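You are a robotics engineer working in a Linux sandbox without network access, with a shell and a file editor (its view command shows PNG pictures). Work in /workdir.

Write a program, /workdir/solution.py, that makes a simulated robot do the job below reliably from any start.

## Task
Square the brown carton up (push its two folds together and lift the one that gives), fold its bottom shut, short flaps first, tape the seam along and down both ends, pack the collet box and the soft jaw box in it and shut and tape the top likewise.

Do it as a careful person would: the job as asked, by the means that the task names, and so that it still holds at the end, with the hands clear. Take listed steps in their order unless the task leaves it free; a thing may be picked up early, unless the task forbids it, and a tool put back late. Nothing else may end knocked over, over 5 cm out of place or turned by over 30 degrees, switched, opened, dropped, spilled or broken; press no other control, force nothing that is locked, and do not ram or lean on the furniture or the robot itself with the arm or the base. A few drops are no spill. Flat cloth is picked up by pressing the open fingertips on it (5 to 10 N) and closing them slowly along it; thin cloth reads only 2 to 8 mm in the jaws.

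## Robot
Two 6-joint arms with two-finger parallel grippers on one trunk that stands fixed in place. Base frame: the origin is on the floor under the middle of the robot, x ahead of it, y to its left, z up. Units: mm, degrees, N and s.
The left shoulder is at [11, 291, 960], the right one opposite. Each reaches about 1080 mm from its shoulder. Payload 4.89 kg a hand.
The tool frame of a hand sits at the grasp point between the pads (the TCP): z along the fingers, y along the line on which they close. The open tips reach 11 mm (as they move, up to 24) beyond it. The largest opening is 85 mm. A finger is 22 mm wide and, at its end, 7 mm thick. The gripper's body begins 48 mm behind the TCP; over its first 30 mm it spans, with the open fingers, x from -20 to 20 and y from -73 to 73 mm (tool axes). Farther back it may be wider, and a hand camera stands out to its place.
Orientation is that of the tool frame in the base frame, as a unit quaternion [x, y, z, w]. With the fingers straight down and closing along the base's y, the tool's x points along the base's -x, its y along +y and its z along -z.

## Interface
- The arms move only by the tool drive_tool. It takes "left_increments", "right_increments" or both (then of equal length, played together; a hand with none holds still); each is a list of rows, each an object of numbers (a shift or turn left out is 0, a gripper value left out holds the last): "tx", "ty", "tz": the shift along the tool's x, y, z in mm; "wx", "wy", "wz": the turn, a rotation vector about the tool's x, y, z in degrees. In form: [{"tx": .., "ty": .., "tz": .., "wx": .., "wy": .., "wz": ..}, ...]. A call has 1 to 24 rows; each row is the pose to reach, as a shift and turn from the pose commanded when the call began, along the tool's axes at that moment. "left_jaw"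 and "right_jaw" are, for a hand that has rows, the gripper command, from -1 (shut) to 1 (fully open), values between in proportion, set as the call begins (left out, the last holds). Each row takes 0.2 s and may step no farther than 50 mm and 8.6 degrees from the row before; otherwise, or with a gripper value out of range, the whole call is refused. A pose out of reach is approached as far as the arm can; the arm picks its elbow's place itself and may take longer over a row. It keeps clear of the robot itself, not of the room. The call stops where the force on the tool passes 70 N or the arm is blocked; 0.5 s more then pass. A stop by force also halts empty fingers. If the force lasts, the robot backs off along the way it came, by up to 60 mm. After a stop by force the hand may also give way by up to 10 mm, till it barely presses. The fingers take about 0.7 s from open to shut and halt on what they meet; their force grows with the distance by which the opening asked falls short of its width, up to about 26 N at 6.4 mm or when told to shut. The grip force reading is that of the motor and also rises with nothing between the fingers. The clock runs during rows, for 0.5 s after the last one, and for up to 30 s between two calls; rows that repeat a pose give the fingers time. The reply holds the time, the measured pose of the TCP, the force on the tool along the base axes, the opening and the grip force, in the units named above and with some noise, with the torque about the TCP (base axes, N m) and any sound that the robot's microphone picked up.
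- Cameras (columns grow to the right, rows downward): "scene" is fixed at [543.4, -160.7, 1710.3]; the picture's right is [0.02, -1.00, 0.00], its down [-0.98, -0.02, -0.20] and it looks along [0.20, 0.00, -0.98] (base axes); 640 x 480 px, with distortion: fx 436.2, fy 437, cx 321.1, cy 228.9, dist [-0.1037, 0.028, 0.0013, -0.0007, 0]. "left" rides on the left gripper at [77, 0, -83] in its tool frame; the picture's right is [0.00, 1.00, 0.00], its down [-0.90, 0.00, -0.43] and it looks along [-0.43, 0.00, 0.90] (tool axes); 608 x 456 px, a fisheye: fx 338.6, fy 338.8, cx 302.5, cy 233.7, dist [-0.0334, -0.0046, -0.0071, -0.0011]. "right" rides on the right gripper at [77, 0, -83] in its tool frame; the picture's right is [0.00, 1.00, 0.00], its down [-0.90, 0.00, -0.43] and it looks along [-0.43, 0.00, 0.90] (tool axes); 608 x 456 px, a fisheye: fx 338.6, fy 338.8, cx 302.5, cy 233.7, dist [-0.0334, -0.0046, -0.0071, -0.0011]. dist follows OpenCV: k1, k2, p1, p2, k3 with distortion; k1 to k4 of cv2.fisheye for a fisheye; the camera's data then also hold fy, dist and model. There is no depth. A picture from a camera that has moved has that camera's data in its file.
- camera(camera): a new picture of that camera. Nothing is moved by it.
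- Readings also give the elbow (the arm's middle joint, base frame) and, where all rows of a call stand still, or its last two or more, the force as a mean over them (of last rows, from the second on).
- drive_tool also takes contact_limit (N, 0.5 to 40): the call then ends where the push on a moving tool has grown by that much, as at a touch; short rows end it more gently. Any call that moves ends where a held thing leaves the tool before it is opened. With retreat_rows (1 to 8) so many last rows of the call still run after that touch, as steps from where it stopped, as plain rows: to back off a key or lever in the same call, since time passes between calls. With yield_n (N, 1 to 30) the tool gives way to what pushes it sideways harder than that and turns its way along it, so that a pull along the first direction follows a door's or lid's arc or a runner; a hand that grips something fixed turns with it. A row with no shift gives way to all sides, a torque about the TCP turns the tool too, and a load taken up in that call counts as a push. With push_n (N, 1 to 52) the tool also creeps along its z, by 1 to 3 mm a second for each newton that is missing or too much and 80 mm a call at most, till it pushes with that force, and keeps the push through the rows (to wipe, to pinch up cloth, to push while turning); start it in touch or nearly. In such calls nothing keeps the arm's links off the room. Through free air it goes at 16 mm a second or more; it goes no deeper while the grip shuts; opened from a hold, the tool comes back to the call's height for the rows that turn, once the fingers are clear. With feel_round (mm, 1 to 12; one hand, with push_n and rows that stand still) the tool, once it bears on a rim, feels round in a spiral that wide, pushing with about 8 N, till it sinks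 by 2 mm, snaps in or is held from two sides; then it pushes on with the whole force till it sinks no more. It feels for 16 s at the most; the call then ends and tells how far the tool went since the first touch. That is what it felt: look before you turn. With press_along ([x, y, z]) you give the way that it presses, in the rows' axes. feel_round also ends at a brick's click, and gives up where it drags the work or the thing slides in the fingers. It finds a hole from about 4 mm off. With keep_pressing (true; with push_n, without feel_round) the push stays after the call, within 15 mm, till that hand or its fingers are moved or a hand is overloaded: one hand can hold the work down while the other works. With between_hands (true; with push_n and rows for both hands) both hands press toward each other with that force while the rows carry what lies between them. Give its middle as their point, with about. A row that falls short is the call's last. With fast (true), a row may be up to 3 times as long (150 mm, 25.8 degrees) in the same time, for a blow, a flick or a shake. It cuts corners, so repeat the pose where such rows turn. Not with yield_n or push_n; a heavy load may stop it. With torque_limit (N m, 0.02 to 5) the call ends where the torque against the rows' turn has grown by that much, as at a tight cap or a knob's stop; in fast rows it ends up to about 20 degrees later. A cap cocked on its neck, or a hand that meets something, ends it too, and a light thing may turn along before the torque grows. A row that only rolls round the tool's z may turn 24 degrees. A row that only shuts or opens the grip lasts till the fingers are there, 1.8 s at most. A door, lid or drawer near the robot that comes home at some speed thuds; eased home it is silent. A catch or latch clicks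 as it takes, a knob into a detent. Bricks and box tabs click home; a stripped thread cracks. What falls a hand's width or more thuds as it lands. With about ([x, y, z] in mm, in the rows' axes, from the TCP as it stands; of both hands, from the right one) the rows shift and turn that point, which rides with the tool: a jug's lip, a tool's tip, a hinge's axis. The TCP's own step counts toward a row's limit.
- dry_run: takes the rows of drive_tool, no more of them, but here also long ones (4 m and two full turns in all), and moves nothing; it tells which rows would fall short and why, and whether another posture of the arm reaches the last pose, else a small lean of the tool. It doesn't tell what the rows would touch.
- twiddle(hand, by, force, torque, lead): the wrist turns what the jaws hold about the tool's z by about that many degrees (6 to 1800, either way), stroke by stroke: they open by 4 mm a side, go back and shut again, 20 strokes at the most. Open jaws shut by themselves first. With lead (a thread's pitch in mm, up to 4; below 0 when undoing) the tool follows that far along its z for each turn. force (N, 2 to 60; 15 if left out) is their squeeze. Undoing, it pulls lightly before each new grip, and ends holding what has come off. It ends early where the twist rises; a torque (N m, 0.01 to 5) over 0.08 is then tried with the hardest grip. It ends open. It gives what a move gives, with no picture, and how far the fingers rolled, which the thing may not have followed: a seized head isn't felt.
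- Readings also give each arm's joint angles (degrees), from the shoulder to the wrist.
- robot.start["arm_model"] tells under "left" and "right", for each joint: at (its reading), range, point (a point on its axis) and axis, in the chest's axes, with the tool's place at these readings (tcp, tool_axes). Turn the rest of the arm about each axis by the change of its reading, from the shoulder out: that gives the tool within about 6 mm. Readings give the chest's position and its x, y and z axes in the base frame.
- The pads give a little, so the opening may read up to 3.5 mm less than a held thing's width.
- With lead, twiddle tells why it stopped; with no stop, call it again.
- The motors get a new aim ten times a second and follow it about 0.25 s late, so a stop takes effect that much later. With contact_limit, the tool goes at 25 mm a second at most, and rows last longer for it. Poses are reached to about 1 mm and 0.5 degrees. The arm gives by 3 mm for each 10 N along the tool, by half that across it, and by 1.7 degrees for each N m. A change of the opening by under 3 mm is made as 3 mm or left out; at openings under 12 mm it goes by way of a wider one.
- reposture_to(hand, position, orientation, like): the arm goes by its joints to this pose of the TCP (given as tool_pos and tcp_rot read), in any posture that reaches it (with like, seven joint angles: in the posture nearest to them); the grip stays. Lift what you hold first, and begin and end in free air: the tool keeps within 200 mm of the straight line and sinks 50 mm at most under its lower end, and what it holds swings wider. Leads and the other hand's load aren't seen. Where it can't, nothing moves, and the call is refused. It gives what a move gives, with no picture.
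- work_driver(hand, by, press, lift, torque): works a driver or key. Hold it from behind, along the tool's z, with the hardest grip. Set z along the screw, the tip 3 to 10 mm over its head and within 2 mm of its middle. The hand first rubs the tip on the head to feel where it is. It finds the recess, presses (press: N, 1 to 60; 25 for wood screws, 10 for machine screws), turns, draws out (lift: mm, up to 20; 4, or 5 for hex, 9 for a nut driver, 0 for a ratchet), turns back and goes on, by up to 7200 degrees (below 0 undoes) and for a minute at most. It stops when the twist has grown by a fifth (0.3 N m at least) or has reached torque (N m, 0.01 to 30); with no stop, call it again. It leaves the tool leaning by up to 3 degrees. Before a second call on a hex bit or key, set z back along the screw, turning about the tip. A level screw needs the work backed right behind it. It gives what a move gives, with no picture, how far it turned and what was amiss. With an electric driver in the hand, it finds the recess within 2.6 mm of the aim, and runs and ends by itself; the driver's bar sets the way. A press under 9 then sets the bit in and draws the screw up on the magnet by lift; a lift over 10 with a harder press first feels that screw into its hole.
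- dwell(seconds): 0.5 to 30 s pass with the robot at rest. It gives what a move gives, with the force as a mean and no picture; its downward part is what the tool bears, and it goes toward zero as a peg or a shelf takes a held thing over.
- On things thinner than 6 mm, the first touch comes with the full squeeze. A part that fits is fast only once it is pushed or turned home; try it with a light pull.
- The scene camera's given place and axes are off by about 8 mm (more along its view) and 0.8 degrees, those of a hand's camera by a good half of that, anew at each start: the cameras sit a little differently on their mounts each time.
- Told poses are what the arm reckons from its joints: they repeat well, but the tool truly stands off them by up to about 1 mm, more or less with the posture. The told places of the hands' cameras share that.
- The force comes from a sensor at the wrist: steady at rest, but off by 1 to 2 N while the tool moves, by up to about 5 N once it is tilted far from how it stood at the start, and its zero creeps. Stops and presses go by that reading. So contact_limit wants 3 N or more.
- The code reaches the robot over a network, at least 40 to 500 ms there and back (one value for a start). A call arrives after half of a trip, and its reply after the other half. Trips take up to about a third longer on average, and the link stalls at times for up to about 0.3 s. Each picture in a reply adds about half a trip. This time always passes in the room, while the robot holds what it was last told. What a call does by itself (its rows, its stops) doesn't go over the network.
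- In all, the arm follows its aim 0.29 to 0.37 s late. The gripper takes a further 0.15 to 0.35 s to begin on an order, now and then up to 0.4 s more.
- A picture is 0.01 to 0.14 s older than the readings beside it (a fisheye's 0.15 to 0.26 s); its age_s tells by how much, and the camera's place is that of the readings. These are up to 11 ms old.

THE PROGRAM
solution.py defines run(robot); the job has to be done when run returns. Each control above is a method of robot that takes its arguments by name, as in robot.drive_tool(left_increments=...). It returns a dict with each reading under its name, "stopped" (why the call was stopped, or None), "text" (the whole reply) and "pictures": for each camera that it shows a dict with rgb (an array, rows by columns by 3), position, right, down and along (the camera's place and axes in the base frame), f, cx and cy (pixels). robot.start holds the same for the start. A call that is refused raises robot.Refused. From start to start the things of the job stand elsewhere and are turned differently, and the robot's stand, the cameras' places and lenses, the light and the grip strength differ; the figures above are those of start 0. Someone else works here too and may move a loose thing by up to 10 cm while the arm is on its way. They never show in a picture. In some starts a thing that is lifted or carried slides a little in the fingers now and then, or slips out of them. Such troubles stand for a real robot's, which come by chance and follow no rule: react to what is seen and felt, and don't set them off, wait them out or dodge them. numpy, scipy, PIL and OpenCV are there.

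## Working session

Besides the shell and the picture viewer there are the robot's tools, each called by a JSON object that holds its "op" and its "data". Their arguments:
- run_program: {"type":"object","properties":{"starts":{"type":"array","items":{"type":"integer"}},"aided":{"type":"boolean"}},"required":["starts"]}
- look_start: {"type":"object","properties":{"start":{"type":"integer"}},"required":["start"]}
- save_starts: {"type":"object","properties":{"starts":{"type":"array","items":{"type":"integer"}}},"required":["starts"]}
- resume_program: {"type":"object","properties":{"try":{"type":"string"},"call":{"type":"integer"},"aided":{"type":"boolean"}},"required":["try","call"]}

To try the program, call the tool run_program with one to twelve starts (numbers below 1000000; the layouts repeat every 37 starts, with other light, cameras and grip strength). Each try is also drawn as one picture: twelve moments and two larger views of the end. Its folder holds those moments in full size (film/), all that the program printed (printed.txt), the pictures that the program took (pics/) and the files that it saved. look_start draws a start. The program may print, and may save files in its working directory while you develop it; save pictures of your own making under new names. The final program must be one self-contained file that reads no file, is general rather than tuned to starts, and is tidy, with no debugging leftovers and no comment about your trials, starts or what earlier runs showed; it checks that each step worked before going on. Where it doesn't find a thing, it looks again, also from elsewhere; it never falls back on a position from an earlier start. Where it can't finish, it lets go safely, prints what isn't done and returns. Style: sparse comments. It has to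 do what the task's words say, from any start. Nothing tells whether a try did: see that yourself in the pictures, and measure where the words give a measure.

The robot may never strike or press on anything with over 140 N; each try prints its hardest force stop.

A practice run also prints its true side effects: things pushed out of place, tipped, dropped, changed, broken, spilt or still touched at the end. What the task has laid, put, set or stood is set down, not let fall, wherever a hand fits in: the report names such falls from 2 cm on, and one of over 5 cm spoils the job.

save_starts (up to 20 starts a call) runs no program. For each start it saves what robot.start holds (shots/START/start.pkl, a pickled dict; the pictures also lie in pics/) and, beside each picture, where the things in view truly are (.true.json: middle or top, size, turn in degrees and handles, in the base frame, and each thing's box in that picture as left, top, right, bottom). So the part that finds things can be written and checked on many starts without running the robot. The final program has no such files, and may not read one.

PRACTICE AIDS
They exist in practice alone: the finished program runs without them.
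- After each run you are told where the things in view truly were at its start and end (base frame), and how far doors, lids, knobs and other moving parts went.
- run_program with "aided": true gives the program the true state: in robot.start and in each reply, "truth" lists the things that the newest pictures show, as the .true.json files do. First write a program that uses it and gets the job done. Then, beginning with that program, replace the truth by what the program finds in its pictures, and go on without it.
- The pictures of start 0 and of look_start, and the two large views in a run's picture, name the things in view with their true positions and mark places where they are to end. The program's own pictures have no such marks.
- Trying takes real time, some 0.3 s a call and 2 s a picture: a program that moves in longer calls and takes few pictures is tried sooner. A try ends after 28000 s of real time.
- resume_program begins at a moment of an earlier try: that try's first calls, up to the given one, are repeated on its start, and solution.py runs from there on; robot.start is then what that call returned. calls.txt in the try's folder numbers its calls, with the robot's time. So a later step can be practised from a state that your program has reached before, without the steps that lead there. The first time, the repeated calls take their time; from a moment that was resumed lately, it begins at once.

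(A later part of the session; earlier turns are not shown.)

```bash
cd /workdir; cat dev/poses.py dev/find.py dev/dbg.py dev/tail.py dev/plan.py dev/mk.sh dev/mkx.sh dev/off.py
```

```text
# ---------------------------------------------------------------- poses of the hands

WORK_YAW, TURN_YAW = -45., -72.         # how the carton lies for folding and taping, and for turning
BEST_SPOT = np.array([690., -40.])      # where both arms have most room
SET_TIME = 7.       # seconds for a bent crease to take its set
SPRING = .58        # the share of its bend that a crease keeps


def upright(point, yaw):
    return np.asarray(point, float), leaning(heading(yaw), 0)


HOME = {'left': upright([430, 480, 1050], 180), 'right': upright([430, -520, 1050], 180)}


def above(hand, spot, yaw, height):
    """A reachable pose from which the hand's camera, standing toward `yaw`, looks at the spot."""
    spot = np.array([spot[0], spot[1], 0.])
    toward = unit(SHOULDER * [1, SIDES[hand], 0] - spot)
    for back in range(0, 500, 20):
        pose = upright(spot + toward * back + heading(yaw) * 45 + UP * (TABLE + height), yaw)
        if slack(hand, pose) > 8:
            return pose


def pinch(centre, yaw, swung, gap):
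    """Both hands with their fingertips on the end walls, swung about the long axis from overhead."""
    a = heading(yaw)
    e = UP * cosd(swung) + heading(yaw + 90) * sind(swung)
    return {h: placed(centre + s * a * (LONG + gap), axes(-s * a * cosd(50) - e * sind(50), s * a * sind(50) - e * cosd(50)),
                      [-11, 0, 19]) for h, s in SIDES.items()}


def on_flap(hinge, out, fold, R, radius=52., gap=0., face=1):
    """Shut fingertips on the outer (face 1) or inner (-1) face of a flap folded inward by `fold`."""
    along, normal = UP * cosd(fold) - out * sind(fold), (out * cosd(fold) + UP * sind(fold)) * face
    corner = 11 * abs(R[:, 0] @ normal) + 7 * abs(R[:, 1] @ normal)
    return placed(hinge + along * radius + normal * (BOARD / 2 + corner + gap), R, [0, 0, TIP])


def paths(steps):
    return {h: [step[h] for step in steps] for h in steps[0]}


def handle_grip(along, lean, depth=1.):
    """The hand's pose in the gun's frame."""
    ahead, _, down = np.eye(3)
    return np.array([along, 18., depth]), axes(down * cosd(lean) + ahead * sind(lean), ahead)


HANDLE, GRIP_ALONG, GRIP_LEAN, READY_ANGLE = 22., -43., 25., 128.
TAPING_GRIP, END_GRIP = handle_grip(GRIP_ALONG, GRIP_LEAN), handle_grip(-128., 50., -3.)


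def gun_upright(roller, way, angle):
    """The gun with its roller at a point, travelling along `way`, the handle raised from it by `angle`."""
    ahead, axle = -(way * cosd(angle) + UP * sind(angle)), np.cross(way, UP)
    return placed(roller, np.column_stack([ahead, np.cross(axle, ahead), axle]), ROLLER)


# ---------------------------------------------------------------- finding things

CELL = 4.


def overhead(height):
    return level_grid(np.array([760., -40., TABLE + height]), np.eye(3), 680, 760, CELL)


def patches(mask, grid, close, shrink):
    """Outlines in base x, y of the patches of an overhead mask, the largest first."""
    mask = mask.astype(np.uint8)
    for kind, size in ((cv2.MORPH_CLOSE, close), (cv2.MORPH_OPEN, shrink)):
        mask = cv2.morphologyEx(mask, kind, cv2.getStructuringElement(cv2.MORPH_ELLIPSE, (size, size)))
    outlines = [np.float32(c[:, 0] * CELL + grid[0, 0, :2])
                for c in cv2.findContours(mask, cv2.RETR_EXTERNAL, cv2.CHAIN_APPROX_NONE)[0]]
    return sorted(outlines, key=cv2.contourArea, reverse=True)


def rectangles(view, colour, height, least_area):
    """x, y, yaw of the long side, length and width of each patch of a colour."""
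    grid = overhead(height)
    for patch in patches(view.sample(view.mask(colour), grid) > .5, grid, 3, 3)[:4]:
        if cv2.contourArea(patch) > least_area:
            (x, y), (length, width), yaw = cv2.minAreaRect(patch)
            yield (x, y, yaw, length, width) if length > width else (x, y, yaw + 90, width, length)


def flat_carton(p):
    return lying_carton(*p, 2.)


def slot_darkness(view, x, y, yaw):
    """How plainly the slots between the upper flaps show where this pose has them."""
    grid = level_grid(np.array([x, y, TABLE + 12]) + heading(yaw) * (40 - WIDE), level(yaw), 14, 110, 2)
    grid = grid[np.abs(np.arange(-110, 111, 2)) > 60]
    value = view.sample(view.hsv[..., 2], grid)
    return np.mean(np.median(value, axis=1) - value[:, 3:-3].min(1))


def find_flat(view):
    for x, y, yaw, _, _ in rectangles(view, 'card', 10, 35000):
        (x, y, yaw), agree, against = fit([view], flat_carton, [x, y, yaw], [50, 50, 20], 'brown')
        guess = max((x, y, yaw), (x, y, yaw + 180), key=lambda p: slot_darkness(view, *p))
        pose, agree, against = fit([view], flat_carton, guess, [50, 50, 20], 'brown')
        if agree > 30 and against < .45:
            return Carton(pose[:2], wrap(pose[2]))


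def find_opened(view):
    """Roughly where the opened carton stands."""
    return next((np.array(r[:2]) for r in rectangles(view, 'brown', 90, 20000)), None)


def box_inside(view, name, carton):
    """The stretch that a box takes up along the carton's floor, if it shows there."""
    colour, size = BOXES[name]
    grid = level_grid(carton.centre + UP * (size[2] - FLOOR), level(carton.yaw), LONG, WIDE, 2)
    seen = view.sample(view.mask(colour), grid) > .5
    if seen.sum() * 4 > .4 * size[1] * size[2]:
        return np.percentile(np.nonzero(seen)[1], [1, 99]) * 2 - LONG


def tape_shows(view, carton):
    """Whether the tape shows along this hand's half of the seam and down its end."""
    out, across = carton.ways[0] * SIDES[view.name], heading(carton.yaw + carton.corner)
    points = carton.centre + UP * ON_BOTTOM + np.array(
        [out * s for s in range(10, 91, 20)] + [out * (LONG + BOARD) - UP * s for s in (13, 30, 50)])
    saturation = view.sample(view.hsv[..., 1], points[:, None] + np.arange(-56, 57, 2)[:, None] * across)
    beside = np.median(np.hstack([saturation[:, :11], saturation[:, -11:]]), axis=1)
    LOG(None, 'taped', (np.median(saturation[:, 20:-20], axis=1) - beside) * 100)
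    return (np.median(saturation[:, 20:-20], axis=1) > beside + .1).all()


def find_box(view, name):
    """x, y, yaw and the size as it lies."""
    colour, size = BOXES[name]
    for x, y, yaw, _, _ in rectangles(view, colour, 25, 1500):
        fits = [(fit([view], lambda p: box_blocks(*p, s), [x, y, yaw], [50, 50, 20], colour, spacing=5.), s)
                for s in (size, size[[0, 2, 1]])]
        (pose, agree, against), lying = max(fits, key=lambda f: f[0][1] * (1 - f[0][2]) * (1.15 if f[1] is size else 1))
        if agree > 28 and against < .2:
            return pose, lying


def find_gun(view):
    red = list(rectangles(view, 'red', 45, 1800))
    for hub, handle in ((a, b) for a in red for b in red if a[3] < 1.5 * a[4] and b[3] > 1.5 * b[4]):
        way = np.subtract(hub[:2], handle[:2])
        if 90 < np.linalg.norm(way) < 170:
            yaw = np.degrees(np.arctan2(way[1], way[0])) - 13
            guess = np.array(hub[:2]) - (lying_gun(0, 0, yaw)[1] @ HUB)[:2]
            pose, agree, against = fit([view], lambda p: gun_blocks(lying_gun(*p)), [*guess, yaw], [50, 50, 20], 'warm')
            if agree > 18 and against < .3:
                return pose


def find_table(view):
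    """The outlines of the table top and of the leaflet that stands on it."""
    grid = overhead(0)
    _, saturation, value = cv2.split(view.sample(view.hsv, grid))
    blue = (view.sample(view.mask('table'), grid) > .5) & (np.abs(saturation - .43) < .11) & (np.abs(value - .67) < .15)
    top = patches(blue | (view.sample(view.mask('brown'), grid) > .5), grid, 3, 9)
    if top and cv2.contourArea(top[0]) > 1.5e5:
        table = cv2.convexHull(np.vstack(patches(blue & filled(top[0], grid), grid, 1, 9)))
        white = patches((saturation < .2) & (value > .6) & filled(table, grid), grid, 5, 3)
        return table, cv2.convexHull(white[0]) if white else None


def filled(outline_xy, grid):
    return cv2.fillPoly(np.zeros(grid.shape[:2], np.uint8), [np.int32((outline_xy - grid[0, 0, :2]) / CELL)], 1) > 0


def inside(outline_xy, point):
    """How far a point lies inside an outline; negative outside."""
    return cv2.pointPolygonTest(outline_xy, (float(point[0]), float(point[1])), True)

# ---- dev only
np.set_printoptions(precision=1,suppress=True,linewidth=200)
NCALL=[0]; _print=print
def log(*a):
    with open('log.txt','a') as f: _print(*a,file=f)
def DEBUG(arms,reply):
    if reply['stopped'] and 'as much as was asked' not in reply['stopped']: log('  STOP t',reply['clock'],reply['stopped'][:70])
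    for k in reply:
        if (' hand' in k and not k.startswith('stopped')) or ('heard' in k and reply[k].replace('rip','').strip(', ')): log('  MSG t',reply['clock'],k[:60],str(reply[k])[:170])
def truth(b): return {t['name'].replace('brown carton ','').replace('brown ',''):t for t in b.read.get('truth',[])}
def angles(b):
    T=truth(b); c=T.get('carton',{})
    if not T: return ''
    return ' '.join(f"{''.join(w[0] for w in k.split())}={t['now']:.0f}" for k,t in sorted(T.items()) if 'now' in t and abs(t['now'])>1.5 and abs(t['now']-90)>1.5 and k not in ('back wall','right wall'))+f" c={c.get('centre')} y={c.get('yaw')} t={c.get('tilt')}".replace('.0','')
def keep(b,tag,pic):
    import pickle
    pickle.dump({'pic':pic,'truth':b.read.get('truth'),'poses':{h:b.pose(h) for h in HANDS},'w':{h:b.width(h) for h in HANDS}},open(f'k{NCALL[0]:03d}_{tag}.pkl','wb')); NCALL[0]+=1
def LOG(job,tag,*a):
    extra=''
    if tag in('carton',) and truth(job.arms):
        T=truth(job.arms); w=[T.get(k,{}).get('centre') for k in ('left wall','right wall')]
        extra=f"| true {(np.array(w[0])+w[1])[:2]/2 if None not in w else ''} {angles(job.arms)}"
    log(tag,f"t{job.arms.read['clock']:.0f} n{job.arms.robot.n}" if job else '',*[np.round(x,2) if isinstance(x,float) else x for x in a],extra)
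    if tag=='TROUBLE': _print(tag,job.arms.read['clock'],*a)
def SAY(job,tag):
    b=job.arms; M=level(job.carton.yaw).T
    log(' ',tag,f"t{b.read['clock']:.0f}",'L',M@b.force('left'),'R',M@b.force('right'),angles(b))
class Counted:
    def __init__(s,r,n): s.r=r; s.n=n; s.start=r.start; s.Refused=r.Refused
    def __getattr__(s,k):
        f=getattr(s.r,k)
        def g(**kw):
            s.n+=1; return f(**kw)
        return g
def run(robot):
    import pickle,traceback
    robot=Counted(robot,0); job=Job(robot); first=0
    if RESUME:
        st=pickle.load(open(RESUME,'rb')); first=st.pop('step'); robot.n=st.pop('calls'); job.arms.aim=st.pop('aim'); job.__dict__.update(st)
        job.carton=job.carton and Carton(*job.carton)
    def mark(i):
        st={k:v for k,v in job.__dict__.items() if k!='arms'}; st.update(step=i,calls=robot.n,aim=job.arms.aim,carton=job.carton and tuple(job.carton))
        pickle.dump(st,open(f's{i}.pkl','wb')); log('==',i,(PLAN+['end'])[i],'call',robot.n)
    for i,step in list(enumerate(PLAN))[first:LAST]:
        mark(i)
        try: job.attempt(getattr(job,step))
        except Exception as e:
            log(traceback.format_exc()); print('GAVE UP in',step,repr(e)); break
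    else: mark(i+1); print('all done')
PLAN=['survey','make_room','square','stand_up','fold_bottom','tape','turn_over','pack','fold_top','tape','finish']
#!/bin/bash
# usage: mk.sh LAST [run-prefix step]
cd /workdir/dev
R=None; if [ -n "$2" ]; then R="'$(ls -d /workdir/runs/$2*)/s$3.pkl'"; python3 -c "import pickle;print('call',pickle.load(open($R,'rb'))['calls'])"; fi
(cat base.py vision.py find.py poses.py job.py dbg.py tail.py; cat plan.py; echo "RESUME=$R; LAST=$1") > ../solution.py; python3 -c "import ast;ast.parse(open('/workdir/solution.py').read())"
#!/bin/bash
# usage: mkx.sh xfile LAST run step
cd /workdir/dev; ./mk.sh $2 $3 $4; cat $1 >> ../solution.py
import pickle,glob,os,sys,json
for f in ('base.py','vision.py','find.py','poses.py','job.py','dbg.py','body.py'): exec(open('/workdir/dev/'+f).read())
def LOG(*a): pass
def SAY(*a): pass
def load(path):
    c=json.load(open(path.replace('.png','.json'))); c['rgb']=cv2.imread(path)[:,:,::-1].copy(); c['position']=np.array(c['position']); return c
def save(im,n='a'): cv2.imwrite(f'/workdir/tmp/{n}.png',im[:,:,::-1])
```

```bash
cd /workdir; cat dev/vision.py
```

```text
# ---------------------------------------------------------------- pictures

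TABLE = 740.
TABLE_COLOUR = np.array([104., 142., 177.])
COLOURS = {     # hue from, hue to, saturation from, saturation to
    'table': (185, 240, .17, 1), 'brown': (12, 47, .17, 1), 'card': (12, 47, .17, .56), 'tape': (15, 42, .58, 1),
    'yellow': (42, 100, .5, 1), 'green': (115, 180, .35, 1), 'red': (-25, 12, .35, 1),
    'warm': (-25, 47, .25, 1)}


class View:
    """A picture, balanced on the table's colour, and its camera."""

    def __init__(self, name, picture, mounts):
        self.name, self.data, self.mounts = name, picture, mounts
        self.size = picture['rgb'].shape[1::-1]
        self.rgb = picture['rgb'].astype(np.float32) / 255
        patch = self.sample(self.rgb, level_grid(np.array([650., 0., TABLE]), np.eye(3), 450, 450, 10))
        hue, saturation, value = cv2.split(cv2.cvtColor(patch, cv2.COLOR_RGB2HSV))
        blue = (hue > 180) & (hue < 240) & (saturation > .17)
        if blue.sum() > 40:
            blue &= value > .75 * np.percentile(value[blue], 85)
            self.rgb *= (TABLE_COLOUR / 255 / np.median(patch[blue], axis=0)).astype(np.float32)
        self.hsv = cv2.cvtColor(cv2.GaussianBlur(self.rgb, (0, 0), .6), cv2.COLOR_RGB2HSV)

    def frame(self):
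        told = np.column_stack([self.data[k] for k in ('right', 'down', 'along')])
        mount = self.mounts[self.name]
        return self.data['position'] + told @ mount[:3], told @ Rotation.from_rotvec(mount[3:], degrees=True).as_matrix()

    def project(self, points):
        eye, R = self.frame()
        x, y, z = np.moveaxis((points - eye) @ R, -1, 0)
        c, k = self.data, self.data['dist']
        if c['model'] == 'fisheye':
            r = np.hypot(x, y) + 1e-9
            t = np.arctan2(r, z)
            t2 = np.minimum(t, 1.2) ** 2
            s = t * (1 + t2 * (k[0] + t2 * (k[1] + t2 * (k[2] + t2 * k[3])))) / r
            x, y = x * s, y * s
        else:
            x, y = x / np.maximum(z, 1.), y / np.maximum(z, 1.)
            r2 = np.minimum(x * x + y * y, 1.8)
            s = 1 + r2 * (k[0] + r2 * (k[1] + r2 * k[4]))
            x, y = (x * s + 2 * k[2] * x * y + k[3] * (r2 + 2 * x * x),
                    y * s + k[2] * (r2 + 2 * y * y) + 2 * k[3] * x * y)
        return np.stack([c['f'] * x + c['cx'], c['fy'] * y + c['cy']], -1)

    def shows(self, points):
        q = self.project(points)
        return ((q > 2) & (q < np.array(self.size) - 3)).all(-1)

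    def mask(self, colour):
        first, last, least, most = COLOURS[colour]
        hue, saturation, value = cv2.split(self.hsv)
        return (((hue - first) % 360 <= last - first) & (saturation >= least) & (saturation <= most)
                & (value > (.3 if colour == 'table' else .16))).astype(np.float32)

    def sample(self, image, points):
        return pixels(image, self.project(points))


def pixels(image, q):
    q = q.astype(np.float32)
    flat = q.reshape(1, -1, 2) if q.ndim == 2 else q
    return cv2.remap(image, flat, None, cv2.INTER_LINEAR).reshape(q.shape[:-1] + image.shape[2:])


def level_grid(centre, R, half_x, half_y, step):
    x, y = np.meshgrid(np.arange(-half_x, half_x + 1e-6, step), np.arange(-half_y, half_y + 1e-6, step))
    return centre + x[..., None] * R[:, 0] + y[..., None] * R[:, 1]


# ---------------------------------------------------------------- fitting shapes made of blocks

def blocks(parts):
    return tuple(np.array(column, float) for column in zip(*parts))


def hits(shape, eye, points):
    centres, Rs, halves = shape
    origin = np.einsum('mi,mij->mj', eye - centres, Rs)
    way = np.einsum('ni,mij->nmj', points - eye, Rs) + 1e-9
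    a, b = (-halves - origin) / way, (halves - origin) / way
    return (np.minimum(a, b).max(-1) < np.maximum(a, b).min(-1)).any(-1)


def on_blocks(shape, index, local):
    centres, Rs, halves = shape
    return centres[index] + np.einsum('nij,nj->ni', Rs[index], local * halves[index])


def outline(view, shape, spacing):
    """Points of the blocks' edges on the outline in this view, and the way out of the shape at each."""
    index, local, along = [], [], []
    for i, half in enumerate(shape[2]):
        for k in range(3):
            n = int(2 * half[k] / spacing)
            for s in (np.arange(n) + .5) * 2 / max(n, 1) - 1:
                for corner in ((1, 1), (1, -1), (-1, 1), (-1, -1)):
                    index.append(i)
                    local.append(np.insert(np.array(corner, float), k, s))
                    along.append(shape[1][i][:, k])
    index, local = np.array(index), np.array(local)
    eye = view.frame()[0]
    points = on_blocks(shape, index, local)
    out = np.cross(along, points - eye)
    out /= np.linalg.norm(out, axis=1, keepdims=True) + 1e-9
    covered = [hits(shape, eye, points + out * d) for d in (-5, -.3, .3, 5)]
    out[covered[2]] *= -1
    keep = (covered[0] == covered[1]) & (covered[2] == covered[3]) & (covered[1] != covered[2]) & view.shows(points)
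    return index[keep], local[keep], np.array(along)[keep], out[keep]


def edges_near(view, field, points, along, out, reach):
    """Where the field falls through zero across each edge: pixels, normals, and which were found."""
    q = view.project(points)
    tangent, outward = view.project(points + along) - q, view.project(points + out) - q
    normal = tangent[:, ::-1] * [1, -1] / (np.linalg.norm(tangent, axis=1, keepdims=True) + 1e-9)
    scale = (normal * outward).sum(1)
    normal *= np.sign(scale)[:, None]
    span = max(2., reach * np.median(np.abs(scale)))
    t = np.arange(-span - 4, span + 4.01, .5)
    profile = pixels(field, q[:, None] + t[:, None] * normal[:, None])
    i = np.arange(8, len(t) - 8)
    falls = ((profile[:, i] > 0) & (profile[:, i + 1] <= 0)
             & (sum(profile[:, i - d] for d in (3, 5, 7)) > 1.5) & (sum(profile[:, i + d] for d in (4, 6, 8)) < -1.5))
    best = i[np.where(falls, np.abs(t[i]), 1e3).argmin(1)]
    before, after = profile[np.arange(len(q)), best], profile[np.arange(len(q)), best + 1]
    shift = t[best] + .5 * before / np.maximum(before - after, 1e-6)
    wrong = (profile[:, len(t) // 2 - 7] < -.5) | (profile[:, len(t) // 2 + 7] > .5)
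    return q + shift[:, None] * normal, normal, falls.any(1), wrong


def contrast(view, colour, ground):
    thing = view.mask(colour)
    return cv2.GaussianBlur(thing - (view.mask(ground) if ground else 1 - thing), (0, 0), .8)


def fit(views, model, guess, spread, colour, ground='table', cameras=(), spacing=10.):
    """Fits model(parameters) to its outline on the table, and with it the mounts of the named cameras.
    Returns the parameters, the count of outline points that agree, and the share that contradict."""
    fields = [contrast(view, colour, ground) for view in views]
    mounts, guess, n = views[0].mounts, np.array(guess, float), len(guess)
    prior = np.concatenate([guess] + [np.zeros(6)] * len(cameras))
    sigma = np.concatenate([spread] + [np.array([4, 4, 5, .5, .5, .5]) * (2 if c == 'scene' else 1) for c in cameras])
    x = np.concatenate([guess] + [mounts[c] for c in cameras])
    found = []

    def misses(y):
        mounts.update({c: y[n + 6 * i:n + 6 * i + 6] for i, c in enumerate(cameras)})
        shape = model(y[:n])
        return np.concatenate([((view.project(on_blocks(shape, index, local)) - q) * normal).sum(1)
                               for view, index, local, q, normal in found])

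    for reach, soft in ((24, 8.), (14, 4.), (8, 2.), (4, 1.), (3, .8)):
        shape, found, against = model(x[:n]), [], 0
        for view, field in zip(views, fields):
            index, local, along, out = outline(view, shape, spacing)
            if len(index):
                q, normal, ok, wrong = edges_near(view, field, on_blocks(shape, index, local), along, out, reach)
                found.append((view, index[ok], local[ok], q[ok], normal[ok]))
                against += wrong.sum()
        if sum(len(f[1]) for f in found) < 8:
            return guess, 0, 1.
        for _ in range(3):
            r = misses(x)
            J = np.column_stack([(misses(x + d) - r) / .02 for d in np.eye(len(x)) * .02])
            w = .3 / (1 + (r / soft) ** 2)
            x = x - np.linalg.solve(J.T @ (J * w[:, None]) + np.diag(sigma ** -2.), J.T @ (w * r) + (x - prior) / sigma ** 2)
    agree = int((np.abs(misses(x)) < 1.5).sum())
    return x[:n], agree, against / (agree + against + 1e-9)


# ---------------------------------------------------------------- the things

LONG, WIDE, HIGH, BOARD, FLAP = 100., 70., 50.5, 3.5, 70.      # half inside sizes, board, flap length
ON_FLAPS, ON_BOTTOM, ON_SIDE = HIGH + FLAP, HIGH + 2.5, WIDE + BOARD      # heights of the carton's middle
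FLOOR = 45.     # the inside floor below the carton's middle
BOXES = {'collet box': ('green', np.array([105., 48., 36.])), 'soft jaw box': ('yellow', np.array([90., 55., 40.]))}


def level(yaw):
    return turn(UP, yaw)


def carton_blocks(centre, R, corner=90., upper=(0, 0, 0, 0), lower=(0, 0, 0, 0)):
    """R holds the long way, the way across and the tube's axis. Flaps: near, right, far, left."""
    a, b, c = R.T
    slant = a * cosd(corner) + b * sind(corner)
    parts = []
    for i, (along, half, middle) in enumerate(((a, LONG, -slant * WIDE), (slant, WIDE, a * LONG),
                                               (-a, LONG, slant * WIDE), (-slant, WIDE, -a * LONG))):
        out, height = np.cross(along, c), HIGH - 4 * (i % 2)
        middle = centre + middle + out * BOARD / 2
        parts.append((middle, np.column_stack([along, c, out]), (half, height, BOARD / 2)))
        for end, fold in ((c, upper[i]), (-c, lower[i])):
            way = end * cosd(fold) - out * sind(fold)
            parts.append((middle + end * height + way * FLAP / 2, np.column_stack([along, way, np.cross(along, way)]),
                          (half - 3, FLAP / 2, BOARD / 2)))
    return blocks(parts)


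def lying_carton(x, y, yaw, corner, **flaps):
    """On a long wall, with the `upper` flaps on the near side."""
    a = heading(yaw)
    centre = np.array([x, y, TABLE + BOARD + WIDE * sind(corner)])
    return carton_blocks(centre, np.column_stack([a, UP, np.cross(a, UP)]), corner, **flaps)


class Carton(NamedTuple):
    xy: np.ndarray
    yaw: float
    turns: int = 0      # quarter turns since it lay flat
    corner: float = 2.
    upper: tuple = (0, 0, 0, 0)
    lower: tuple = (0, 0, 0, 0)

    @property
    def centre(self):
        return np.array([*self.xy, TABLE + (ON_SIDE, ON_FLAPS, ON_SIDE, ON_BOTTOM)[self.turns]])

    @property
    def top(self):
        return self.centre[2] + (HIGH + FLAP * max(cosd(self.upper).max(), 0) if self.turns % 2 else ON_SIDE)

    @property
    def ways(self):
        """Along it to the right, and across it away from the robot."""
        return heading(self.yaw), heading(self.yaw + 90)

    def turned(self):
        swapped = self._replace(upper=self.lower, lower=self.upper) if self.turns % 2 else self
        return swapped._replace(turns=self.turns + 1)

    def shape(self, p):
        if self.turns % 2:
            return carton_blocks(np.array([*p[:2], self.centre[2]]), level(p[2]), p[3], p[4:], self.lower)
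        return lying_carton(*p[:4], upper=p[4:], lower=self.lower)

    def fitted(self, views, spacing=10.):
        p, agree, against = fit(views, self.shape, [*self.xy, self.yaw, self.corner, *self.upper],
                                [40, 40, 15, 8, 12, 12, 12, 12], 'brown', spacing=spacing)
        return self._replace(xy=p[:2], yaw=p[2], corner=p[3], upper=tuple(p[4:])), agree, against


def box_blocks(x, y, yaw, size):
    return blocks([((x, y, TABLE + size[2] / 2), level(yaw), size / 2)])


# The gun's frame: x from the handle to the nose, z along the roller, down as it lies.
HUB, ROLLER = np.array([36., -9., -24.]), np.array([143., 51., 0.])
HUB_RADIUS, ROLL_RADIUS, GUN_MIDDLE = 35.8, 53., 29.


def disc(pose, centre, radius, half_thickness):
    p, R = pose
    return [(p + R @ centre, R @ level(k), (radius, radius * np.tan(np.radians(7.5)), half_thickness))
            for k in range(0, 180, 15)]


def lying_gun(x, y, yaw):
    ahead = heading(yaw)
    return np.array([x, y, TABLE + GUN_MIDDLE]), np.column_stack([ahead, np.cross(ahead, UP), -UP])


def gun_blocks(pose):
    p, R = pose
    return blocks(disc(pose, HUB * [1, 1, 0], ROLL_RADIUS, 24.) + [(p + R @ [-88, 18, 0], R, (62, 10, 15))])
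```

```bash
cd /workdir; cut -c1-220 runs/043_start60/log.txt | tail -70
```

```text
== 0 survey call 0
calibrate t49 n24 [ 737.  -116.4  -48.6] 772 0.0 
survey t62 n34 [672.3 -86. ] [1103.  -235.4   46.6] 
== 1 make_room call 34
collet box t66 n37 (array([562.2,  67.8, 111.5]), array([105.,  48.,  36.])) [563.0, 67.0, 758.0] 
  took 48.1 t77 L [ 0.   0.  -2.5] R [-0.3 -0.2  0.6] lw=2 c=[691, -64, 742] y=-49 t=0
collet box t90 n48 (array([410.5, 219.8,  45.4]), array([105.,  48.,  36.])) [411.0, 219.0, 758.0] 
parked t90 n48 collet box [410.5 219.8  45.4] [410.7 218.1] 
== 2 square call 48
flat t98 n52 [ 737.5 -117. ] -48.82 
  dragged 759.7 t104 L [ 0.3 -0.7 -0.3] R [-1.1  1.9  6.1] lw=2 c=[675, -80, 742] y=-47 t=0
flat t108 n59 [ 722.4 -132.6] -47.46 
  squeezed t122 L [-40.1  -0.9   7.8] R [36.5 -0.3  0.1] lw=3 c=[676, -81, 742] y=-48 t=0
  lifted t133 L [-7.4  1.5 -1.6] R [9.2 0.1 2.6] lw=135 c=[674, -79, 759] y=-47 t=10
carton t149 n73 0 [673.2 -80.  -47.2  87.   -0.9   0.1   0.2   1.4] 102 0.04 | true [674. -80.] lw=87 c=None y=None t=None
== 3 stand_up call 73
  pinched t160 L [-15.4  -0.6   0.1] R [13.3  0.8 -1.2] lw=88 c=None y=None t=None
  carried t162 L [-13.4   6.4  -1.3] R [12.3 -6.  -0.5]  c=None y=None t=None
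carton t170 n85 0 [671.5 -85.9 -72.3  90.6  -0.4   0.6   0.3   1.8] 104 0.03 | true [673. -86.]  c=None y=None t=None
  STOP t 179.6 stopped in row 12 (left hand): the arm was blocked (forearm on somethi
TROUBLE t180 n87 a move was stopped 
carton t195 n95 0 [671.4 -85.5 -72.3  90.6   0.4   0.1   0.7   2.2] 100 0.03 | true [673. -86.]  c=None y=None t=None
  STOP t 204.5 stopped in row 12 (left hand): the arm was blocked (forearm on somethi
TROUBLE t204 n97 a move was stopped 
carton t220 n105 0 [671.6 -85.4 -72.2  90.6  -0.1   0.1   0.5   1.9] 109 0.04 | true [673. -86.]  c=None y=None t=None
  STOP t 229.6 stopped in row 12 (left hand): the arm was blocked (forearm on somethi
TROUBLE t230 n107 a move was stopped 
Traceback (most recent call last):
  File "solution.py", line 1449, in run
    try: job.attempt(getattr(job,step))
         ~~~~~~~~~~~^^^^^^^^^^^^^^^^^^^
  File "solution.py", line 1391, in attempt
    return step()
  File "solution.py", line 1114, in stand_up
    self.turn_to(1)
    ~~~~~~~~~~~~^^^
  File "solution.py", line 1110, in turn_to
    self.handle(yaw, placed_well)
    ~~~~~~~~~~~^^^^^^^^^^^^^^^^^^
  File "solution.py", line 1084, in handle
    arms.come_down(start.centre[2] + 60, {h: 60 for h in HANDS}, **pinch(start.centre, start.yaw, first, 45))
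    ~~~~~~~~~~~~~~^^^^^^^^^^^^^^^^^^^^^^^^^^^^^^^^^^^^^^^^^^^^^^^^^^^^^^^^^^^^^^^^^^^^^^^^^^^^^^^^^^^^^^^^^^^
  File "solution.py", line 255, in come_down
    if not self.move(step=5, contact_limit=8, **goals):
           ~~~~~~~~~^^^^^^^^^^^^^^^^^^^^^^^^^^^^^^^^^^
  File "solution.py", line 222, in move
    raise Trouble('a move was stopped')
<run_path>.Trouble: a move was stopped
```

```bash
cd /workdir; cut -c1-220 runs/043_start100/log.txt | sed -n '/== 7/,$p'
```

```text
== 7 pack call 286
  bent True t682 L [ 0.  -5.8  0.8] R [-0.   6.2  0.6] btf=-44 ftf=-47 lw=88 c=[664, -65, 792] y=-45 t=90
poor t695 n296 [ 612.4 -117. ] -45.39 95 0.21 
carton t695 n296 3 [ 612.4 -117.   -45.4   92.   -25.1   -2.6  -24.4   -2.5] 96 0.21 | true [ 613.5 -117.5] btf=-23 ftf=-26 lw=88 c=[663, -65, 792] y=-45 t=90
collet box t714 n301 (array([532.5, 178.5,  44.7]), array([105.,  48.,  36.])) [535.0, 178.0, 758.0] 
  took 48.1 t730 L [-1.1  0.1 -4. ] R [ 0.9 -0.8 -1.4] btf=-23 ftf=-26 lw=88 c=[663, -65, 792] y=-45 t=90
  down [ 1.4  0.7 -4.5] t752 L [-0.9 -0.1 -1.3] R [ 0.6 -0.6 -1.5] btf=-23 ftf=-26 lw=88 c=[663, -65, 792] y=-45 t=90
carton t764 n317 3 [ 612.3 -117.1  -45.5   92.   -24.1   -5.5  -26.6   -5.2] 98 0.16 | true [ 613.5 -117.5] btf=-23 ftf=-26 lw=88 c=[663, -65, 792] y=-45 t=90
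inside t778 n322 {'collet box': array([-62. , -15.8])} 
soft jaw box t783 n325 (array([660.9, 159.3,  45. ]), array([90., 55., 40.])) [663.0, 158.0, 760.0] 
  took 54.8 t800 L [-0.7  0.1 -5.6] R [ 0.8 -0.8 -1.2] btf=-23 ftf=-26 lw=88 c=[663, -65, 792] y=-45 t=90
  down [ 0.8 -0.3 -3.9] t822 L [ 0.3  0.8 -0.4] R [ 0.9 -0.8 -1.3] btf=-23 ftf=-26 lw=88 c=[663, -65, 792] y=-45 t=90
carton t834 n341 3 [ 612.5 -117.2  -45.4   92.2  -24.3   -5.4  -26.4   -6.4] 93 0.15 | true [ 613.5 -117.5] btf=-23 ftf=-26 lw=88 c=[663, -65, 792] y=-45 t=90
inside t848 n346 {'collet box': array([-64., -16.]), 'soft jaw box': array([ 9.8, 64.2])} 
== 8 fold_top call 346
  bent True t868 L [0.4 0.6 4.2] R [ 0.  -0.6  3.2] btf=-23 ftf=-26 ltf=115 lw=88 rtf=118 c=[663, -65, 792] y=-45 t=90
carton t882 n358 3 [ 612.4 -117.   -45.4   92.1  -23.9   71.5  -26.2   71.3] 91 0.14 | true [ 613.5 -117.5] btf=-23 ftf=-26 ltf=69 lw=88 rtf=70 c=[663, -65, 792] y=-45 t=90
  pinched 3.7 t899 L [-0.4  0.8 -0.4] R [ 0.8 -0.1  2.2] btf=-23 ftf=-26 lw=88 c=[663, -65, 792] y=-45 t=90
carton t924 n373 3 [ 612.7 -118.6  -45.7   92.8  -22.3   86.2   32.7   86.3] 148 0.1 | true [ 614.5 -117. ] btf=-23 ftf=34 ltf=88 lw=88 rtf=82 c=[664, -65, 792] y=-46 t=90
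TROUBLE t933 n375 a hand met something on its way down 
carton t953 n384 3 [ 612.5 -118.4  -45.7   92.6  -22.1   87.5   32.4   87.6] 149 0.09 | true [ 614.5 -117. ] btf=-23 ftf=34 ltf=88 lw=88 rtf=82 c=[664, -65, 792] y=-46 t=90
  pinched 3.7 t969 L [-0.4  1.8  1.5] R [ 0.2 -0.4  2.4] btf=-23 ftf=33 lw=88 c=[664, -65, 792] y=-46 t=90
carton t994 n399 3 [ 612.4 -118.8  -45.5   92.9  -21.9   86.2   33.1   86.3] 151 0.1 | true [ 614.5 -116.5] btf=-23 ftf=35 ltf=88 lw=88 rtf=82 c=[664, -65, 792] y=-45 t=90
TROUBLE t1002 n401 a hand met something on its way down 
carton t1022 n410 3 [ 612.4 -118.5  -45.5   92.7  -21.9   87.5   32.9   87.5] 148 0.1 | true [ 614.5 -116.5] btf=-23 ftf=35 ltf=88 lw=88 rtf=82 c=[664, -65, 792] y=-45 t=90
  pinched 3.7 t1038 L [-0.   2.4  1.4] R [ 0.6 -0.7  2.5] btf=-23 ftf=34 lw=88 c=[664, -65, 792] y=-45 t=90
carton t1064 n425 3 [ 612.3 -118.8  -45.4   92.7  -22.    88.9   33.1   88.9] 154 0.09 | true [ 614.  -117.5] btf=-23 ftf=35 ltf=88 lw=88 rtf=82 c=[663, -65, 792] y=-45 t=90
TROUBLE t1072 n427 a hand met something on its way down 
Traceback (most recent call last):
  File "solution.py", line 1449, in run
    try: job.attempt(getattr(job,step))
         ~~~~~~~~~~~^^^^^^^^^^^^^^^^^^^
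  File "solution.py", line 1391, in attempt
    return step()
  File "solution.py", line 1211, in fold_top
    self.shut(120)      # farther would meet the boxes
    ~~~~~~~~~^^^^^
  File "solution.py", line 1200, in shut
    if self.bend_flaps(self.at_long_flaps, range(first, 91, 10), lead, contact_limit=16):
       ~~~~~~~~~~~~~~~^^^^^^^^^^^^^^^^^^^^^^^^^^^^^^^^^^^^^^^^^^^^^^^^^^^^^^^^^^^^^^^^^^
  File "solution.py", line 1140, in bend_flaps
    arms.come_down(self.carton.centre[2] + ON_FLAPS + 45, {h: 0 for h in HANDS}, **both(folds[0], 20))
    ~~~~~~~~~~~~~~^^^^^^^^^^^^^^^^^^^^^^^^^^^^^^^^^^^^^^^^^^^^^^^^^^^^^^^^^^^^^^^^^^^^^^^^^^^^^^^^^^^^
  File "solution.py", line 256, in come_down
    raise Trouble('a hand met something on its way down')
<run_path>.Trouble: a hand met something on its way down
```

```bash
cd /workdir; grep -E "==|grip|gun|STOP|MSG|TROUBLE|taped|laid" runs/043_start103/log.txt | cut -c1-200
```

```text
== 0 survey call 0
== 1 make_room call 24
== 2 square call 63
== 3 stand_up call 87
  STOP t 239.1 stopped in row 4 (left hand): the held thing left the tool; the comman
  STOP t 269.5 stopped in row 4 (right hand): the held thing left the tool; the comma
== 4 fold_bottom call 125
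== 5 tape call 146
gun t379 n149 [1043.8 -280.    34. ] [1044.0, -282.0, 769.0] 33.0 
grip t403 n157 [-42.7  26.2   0.9   0.2] 40 0.0 {'yaw': 134.0, 'tilt': 91} 
  STOP t 439.1 stopped in row 3 (left hand): the held thing left the tool; the comman
grip t445 n175 [-43.   26.    0.8  -1.3] 36 0.0 {'yaw': -43.0, 'tilt': 90} 
grip t459 n180 [-43.3  26.    0.8  -0.9] 37 0.0 {'yaw': -43.0, 'tilt': 90} 
  MSG t 476.9 heard snap
  laid [-0.   1.   0.3] t495 L [ 0.8 -0.1  0.8] R [0.4 0.6 3.3] rbf=97 c=[655, -73, 861] y=-41 t=90
taped  [35.2 35.5 35.5 35.5 36.2 25.9 26.2 26.7] 
taped  [38.7 38.4 37.9 37.3 37.1 24.6 24.8 26.4] 
== 6 turn_over call 203
  STOP t 532.8 stopped in row 4 (left hand): the held thing left the tool; the comman
  STOP t 571.3 stopped in row 4 (right hand): the held thing left the tool; the comma
  STOP t 601.2 stopped in row 24 (right hand): the held thing left the tool; the comm
  MSG t 602.6 heard thud
  STOP t 631.3 stopped in row 4 (left hand): the held thing left the tool; the comman
== 7 pack call 254
== 8 fold_top call 314
== 9 tape call 352
gun t942 n355 [1046.8 -276.1   34.7] [1046.0, -279.0, 769.0] 34.0 
  STOP t 960.9 stopped in row 12 (right hand): the held thing left the tool; the comm
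gun t972 n365 [1092.7 -279.9   70.1] [1093.0, -282.0, 769.0] 69.0 
gun t1004 n376 [1042.8 -279.8   34.3] [1043.0, -282.0, 769.0] 34.0 
grip t1029 n384 [-43.   46.5   0.6   1.4] 24 0.0 {'yaw': 108.0, 'tilt': 104} 
  laid [0.2 0.7 7.7] t1040 L [-0.2  0.4 -0.4] R [ 1.7  1.  -4.3] btf=51 ftf=50 ltf=88 rtf=88 c=[753, 19, 792] y=-47 t=90
gun t1053 n393 [1047.  -274.8   35.5] [1047.0, -277.0, 769.0] 35.0 
grip t1078 n401 [-47.1  57.2   0.7   2.5] 17 0.41 {'yaw': 95.0, 'tilt': 111} 
  laid [ 0.1  0.1 11.2] t1089 L [-0.   0.1 -0.1] R [ 1.8  0.5 -4.4] btf=51 ftf=50 ltf=88 rtf=88 c=[753, 19, 792] y=-47 t=90
gun t1103 n410 [1055.3 -267.    37.1] [1055.0, -269.0, 769.0] 36.0 
  STOP t 1121.0 stopped in row 9 (right hand): the held thing left the tool; the comma
  MSG t 1121.0 heard thud
gun t1132 n420 [1069.2 -264.8   63.5] [1069.0, -267.0, 769.0] 63.0 
TROUBLE t1154 n427 the tape gun could not be taken 
gun t1184 n439 [1042.2 -279.4   34.8] [1042.0, -282.0, 769.0] 34.0 
grip t1208 n447 [-42.6  25.9   0.9   0.8] 40 0.0 {'yaw': 135.0, 'tilt': 90} 
  MSG t 1227.2 heard rip, snap, rip
  MSG t 1233.2 heard snap, rip
  STOP t 1245.0 stopped in row 3 (left hand): the held thing left the tool; the comman
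grip t1251 n466 [-43.1  26.1   0.9  -1.4] 36 0.0 {'yaw': -46.0, 'tilt': 90} 
grip t1265 n471 [-44.4  26.    0.9  -1.1] 38 0.0 {'yaw': -46.0, 'tilt': 90} 
  MSG t 1284.0 heard snap, rip, snap
  laid [-0.4  0.   0.5] t1303 L [0.1 0.7 0.7] R [0.4 0.4 2.3]  c=[755, 18, 792] y=-46 t=90
taped  [35.5 35.7 36.3 36.6 36.6 28.8 28.3 29.1] 
taped  [38.7 38.2 37.9 37.3 37.1 25.3 26.2 26.8] 
== 10 finish call 495
gun t1329 n498 [1043.9 -276.7   35.5] [1044.0, -279.0, 769.0] 35.0 
== 11 end call 499
```

```bash
cd /workdir; ls runs/043_start103 runs/043_start103/film | head -60; sed -n '/== 6/,/== 7/p' runs/043_start103/log.txt | cut -c1-200; cat dev/mock.py; cat dev/body.py; cat tmp/m.py
```

```text
runs/043_start103:
calls.txt
film
film.png
k000_taped.pkl
k001_taped.pkl
k002_inside.pkl
k003_inside.pkl
k004_taped.pkl
k005_taped.pkl
log.txt
pics
printed.txt
s0.pkl
s1.pkl
s10.pkl
s11.pkl
s2.pkl
s3.pkl
s4.pkl
s5.pkl
s6.pkl
s7.pkl
s8.pkl
s9.pkl
solution.py

runs/043_start103/film:
00_0s.png
01_46s.png
02_79s.png
03_136s.png
04_201s.png
05_319s.png
06_445s.png
07_651s.png
08_771s.png
09_952s.png
10_1118s.png
11_1336s.png
== 6 turn_over call 203
  pinched t526 L [-13.   -1.2   1. ] R [11.6  1.6 -0.2] rbf=97 c=[656, -75, 863] y=-40 t=90
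  carried t530 L [-11.3   5.2  -0.7] R [10.6 -5.   0.7] rbf=97 c=[624, -59, 870] y=-72 t=90
  STOP t 532.8 stopped in row 4 (left hand): the held thing left the tool; the comman
poor t540 n216 [693.  -37.4] -72.88 73 0.27 
carton t540 n216 1 [693.  -37.4 -72.9  93.6  87.1  90.   82.9  90. ] 73 0.27 | true [691.5 -37. ] rbf=97 c=[623, -58, 861] y=-72 t=90
  pinched t558 L [-12.2   0.3  -0.5] R [12.5  0.8 -0.1] rbf=97 c=[623, -59, 862] y=-72 t=90
  carried t568 L [-11.1   0.9   0. ] R [10.7  0.6 -0.1] rbf=96 c=[696, -36, 893] y=-71 t=179
  STOP t 571.3 stopped in row 4 (right hand): the held thing left the tool; the comma
carton t580 n230 2 [696.  -40.9 -71.6  90.4   0.3   4.5   2.1   2.4] 89 0.14 | true [695.5 -36.5]  c=[695, -35, 885] y=-71 t=180
  pinched t595 L [-14.1   1.2   0.3] R [14.5 -1.4 -0.2]  c=[696, -40, 886] y=-72 t=180
  STOP t 601.2 stopped in row 24 (right hand): the held thing left the tool; the comm
  MSG t 602.6 heard thud
poor t608 n241 [705.7 -33.5] -65.72 14 0.9 
carton t608 n241 3 [745.9 -19.6 -68.7  93.4   5.2   0.2  -0.4   2.4] 139 0.16 | true [747.5 -19. ]  c=[815, 7, 792] y=-70 t=90
  pinched t625 L [-11.7  -0.7   0.4] R [11.5  0.4 -0.2]  c=[816, 6, 793] y=-70 t=90
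  carried t628 L [-11.6  -5.3  -1.3] R [11.7  6.1  0.1]  c=[746, 14, 801] y=-47 t=90
  STOP t 631.3 stopped in row 4 (left hand): the held thing left the tool; the comman
carton t639 n254 3 [696.4 -37.1 -47.5  92.8   0.9   2.2   1.3  -1.4] 89 0.19 | true [694.5 -35.5]  c=[746, 15, 792] y=-46 t=90
== 7 pack call 254
exec(open('/workdir/dev/off.py').read())
def keep(*a): pass
def DEBUG(*a): pass
def tape_shows(*a): return True
LAY=pickle.load(open('/workdir/tmp/lay2.pkl','rb'))
class Any(float):
    def __lt__(s,o): return False
    def __gt__(s,o): return True
class Fake:
    Refused=KeyError
    def __init__(s):
        s.P={h:HOME[h] for h in HANDS}; s.log=[]; s.tag=''; s.w={'left':85,'right':85}; s.start=s.rd(); s.calls=0; s.t=0; s.job=None
    def rd(s):
        d={'stopped':None,'clock':0,'pictures':{k:None for k in ('scene',)+HANDS}}
        for h in HANDS:
            d[h+'_tool_pos']=s.P[h][0]; d[h+'_tcp_rot']=Rotation.from_matrix(s.P[h][1]).as_quat(); d[h+'_force']=[0,0,0]; d[h+'_width']=s.w[h]
        return d
    def dwell(s,seconds): s.t+=seconds; s.calls+=1; return s.rd()
    def camera(s,camera): s.calls+=1; return s.rd()
    def drive_tool(s,**k):
        P0=dict(s.P); n=max(len(k.get(h+'_increments',[])) for h in HANDS); s.calls+=1; s.t+=.2*n+.8
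        import inspect
        fs=[f.function for f in inspect.stack(0)[1:][::-1]]
        tag='/'.join(f for f in fs if f in Job.__dict__ or f in Taping.__dict__ and f not in('move','run'))
        for h in HANDS:
            if h+'_jaw' in k: s.w[h]=max((k[h+'_jaw']+1)*42.5,22 if h=='right' else 3.5 if 'tuck' in fs else 50)
        stop=None
        if 'contact_limit' in k and ('bear_on_end' in fs or 'slide_flat' in fs): n=max(n-2,1); stop='as much as was asked'
        for i in range(n):
            for h in HANDS:
                if h+'_increments' in k:
                    r=k[h+'_increments'][i]
                    s.P[h]=compose(P0[h],(np.array([r['tx'],r['ty'],r['tz']]),Rotation.from_rotvec([r['wx'],r['wy'],r['wz']],degrees=True).as_matrix()))
            s.log.append((tag,dict(s.P),s.job.holding))
        return dict(s.rd(),stopped=stop)
Arms.force=lambda s,h: SIDES[h]*heading(-55)*20
Taping.roller=lambda s,_r=Taping.roller: (lambda r: np.array([np.sign(r[0])*115,r[1],r[2]]) if 100<abs(r[0])<120 else r)(_r(s))
class MJ(Job):
    holding=False
    def view(s,c): return None
    def see_carton(s,hands=HANDS,others=()): s.end_views(hands,max(g.top for g in [s.carton,*others])+45); return []
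    def see_gun(s): s.view_from('right', above('right', s.gun, 200, 200))
    def see_box(s,name): s.view_from('left', above('left', s.boxes[name][0], 225, 170))
    def see_grip(s): s.gun_grip=TAPING_GRIP; s.holding=True; return True
    def leave_handle(s): s.holding=False; Job.leave_handle(s)
    def see_flat(s): s.view_from('right', above('right', s.carton.xy, 225, 230))
    def see_inside(s):
        s.view_from('left', above('left', s.carton.xy, s.carton.yaw - 90, 260)); s.packed[list(BOXES)[len(s.packed)]]=np.array([-60,-10])
    def calibrate(s):
        for hand, yaws in (('left', (135, 225, 315)), ('right', (225, 135, 45))):
            for yaw in yaws: s.view_from(hand, above(hand, s.carton.xy, yaw, 190))
            s.go_home(hand)
LEAF={}
for k in LAY:
    for f in glob.glob(f'/workdir/shots/{k}/pics/*.true.json'):
        for t in json.load(open(f))['things']:
            if 'leaflet' in t['name']: LEAF[k]=(np.array(t['centre']),t['yaw'])
def make(k):
    l=LAY[k]; r=Fake(); j=MJ(r); r.job=j; j.k=k
    j.table,j.leaflet,j.gun,j.spot=l['table'],l['leaflet'],l['gun'].copy(),l['spot']
    c,yaw=l['lay']['brown carton']; j.carton=Carton(np.array(c[:2])+heading(yaw)[:2]*WIDE,yaw)
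    j.boxes={n:(np.array([*l['lay'][n][0][:2],l['lay'][n][1]]),BOXES[n][1]) for n in BOXES}
    j.spot=j.work_spot()
    return r,j
def leafdist(k,B):
    c,yaw=LEAF[k]; q=(B[:,:3]-[c[0],c[1],TABLE])@level(yaw)
    y=np.abs(q[:,1]); z=q[:,2]; A=np.array([96.5,0]); D=np.array([-96.5,265]); P=np.column_stack([y,z])
    t=np.clip((P-A)@D/(D@D),0,1); d=np.linalg.norm(P-A-t[:,None]*D,axis=1)*np.sign((P-A)@np.array([265,96.5]))
    e=np.abs(q[:,0])-210
    return np.where(e>0,np.hypot(np.maximum(d,0),e),d)-B[:,3], 160-q[:,1]-B[:,3]
def report(r,j,out):
    for tag,P,held in r.log:
        B={h:balls(h,P[h]) for h in HANDS}; d=out.setdefault(tag,{})
        def m(k,x,i=None):
            if x<d.get(k,(999,))[0]: d[k]=(round(x),j.k,i)
        m('sL',slack('left',P['left'])); m('sR',slack('right',P['right'])); g=gap(B['left'],B['right']); m('gap',g[0],tuple(map(int,g[1])))
        A=np.vstack([B['left'],B['right']])
        if held:
            G=gun_balls(compose(P['right'],inverse(TAPING_GRIP))); g=gap(G,B['left']); m('gun',g[0],tuple(map(int,g[1]))); A=np.vstack([A,G])
        z=A[:,2]-A[:,3]-TABLE; z[[37,75]]=999; m('z',z.min(),int(z.argmin()))
        if j.k in LEAF:
            l,w=leafdist(j.k,A); m('leaf',l.min(),int(l.argmin())); m('wall',w.min(),int(w.argmin()))
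LIM=dict(sL=6,sR=6,gap=45,gun=25,z=15,leaf=25,wall=30)
def show(out):
    for t,d in out.items():
        bad={k:x for k,x in d.items() if x[0]<LIM[k]}
        if bad: print(t,bad)
def whole(ks):
    out={}
    for k in ks:
        r,j=make(k)
        try:
            j.calibrate(); j.make_room(); j.square(); j.stand_up()
            j.fold_bottom(); j.tape(); j.turn_over(); j.pack(); j.fold_top(); j.tape(); j.finish()
        except Trouble as e: print(k,'TROUBLE',e)
        report(r,j,out)
    print(r.calls,round(r.t)); show(out)
def balls(hand, pose):
    """Spheres (x, y, z, radius) that cover the arm from the elbow on."""
    P = solve(hand, pose)[2]
    p, R = pose
    ahead = lambda a, b, by: b + unit(b - a) * by
    links = [(P[2], P[3], 45, 8), (P[0], P[1], 58, 7), (ahead(P[2], P[1], 15), P[2], 60, 4), (ahead(P[4], P[3], 20), P[3], 45, 2), (P[3], P[4], 42, 3),
             (ahead(P[5], P[4], 20), P[5], 45, 4), (ahead(P[6], P[5], 20), p - R[:, 2] * 115, 45, 5)]
    out = [np.column_stack([np.linspace(a, b, n), np.full(n, r)]) for a, b, r, n in links]
    hand_balls = np.array([[77, 0, -88, 22], [-50, 0, -100, 25], [0, 40, -55, 24], [0, -40, -55, 24], [0, 0, -20, 22]])
    return np.vstack(out + [np.column_stack([p + hand_balls[:, :3] @ R.T, hand_balls[:, 3]])])
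def gap(A, B):
    D = np.linalg.norm(A[:, None, :3] - B[None, :, :3], axis=2) - A[:, None, 3] - B[None, :, 3]
    return D.min(), np.unravel_index(D.argmin(), D.shape)
GUN_BALLS = np.array([[-140, 18, 0, 20], [-110, 18, 0, 20], [-80, 18, 0, 20], [-45, 18, 0, 20]] + [[35 + 30 * cosd(k), -10 + 30 * sind(k), 0, 36] for k in range(0, 360, 60)] + [[100, 30, 0, 32]], float)
def gun_balls(Gw): return np.column_stack([Gw[0] + GUN_BALLS[:, :3] @ Gw[1].T, GUN_BALLS[:, 3]])
exec(open('/workdir/dev/mock.py').read())
whole(eval(sys.argv[1]))
```

```bash
cd /workdir; grep -n -i "blocked" -A3 runs/043_start60/calls.txt | cut -c1-600 | head -20; sed -n '84,88p' runs/043_start60/calls.txt | cut -c1-400
```

```text
84 170.2 s camera
85 170.3 s camera
86 175.3 s drive_tool
87 179.6 s drive_tool
88 180.9 s drive_tool
```

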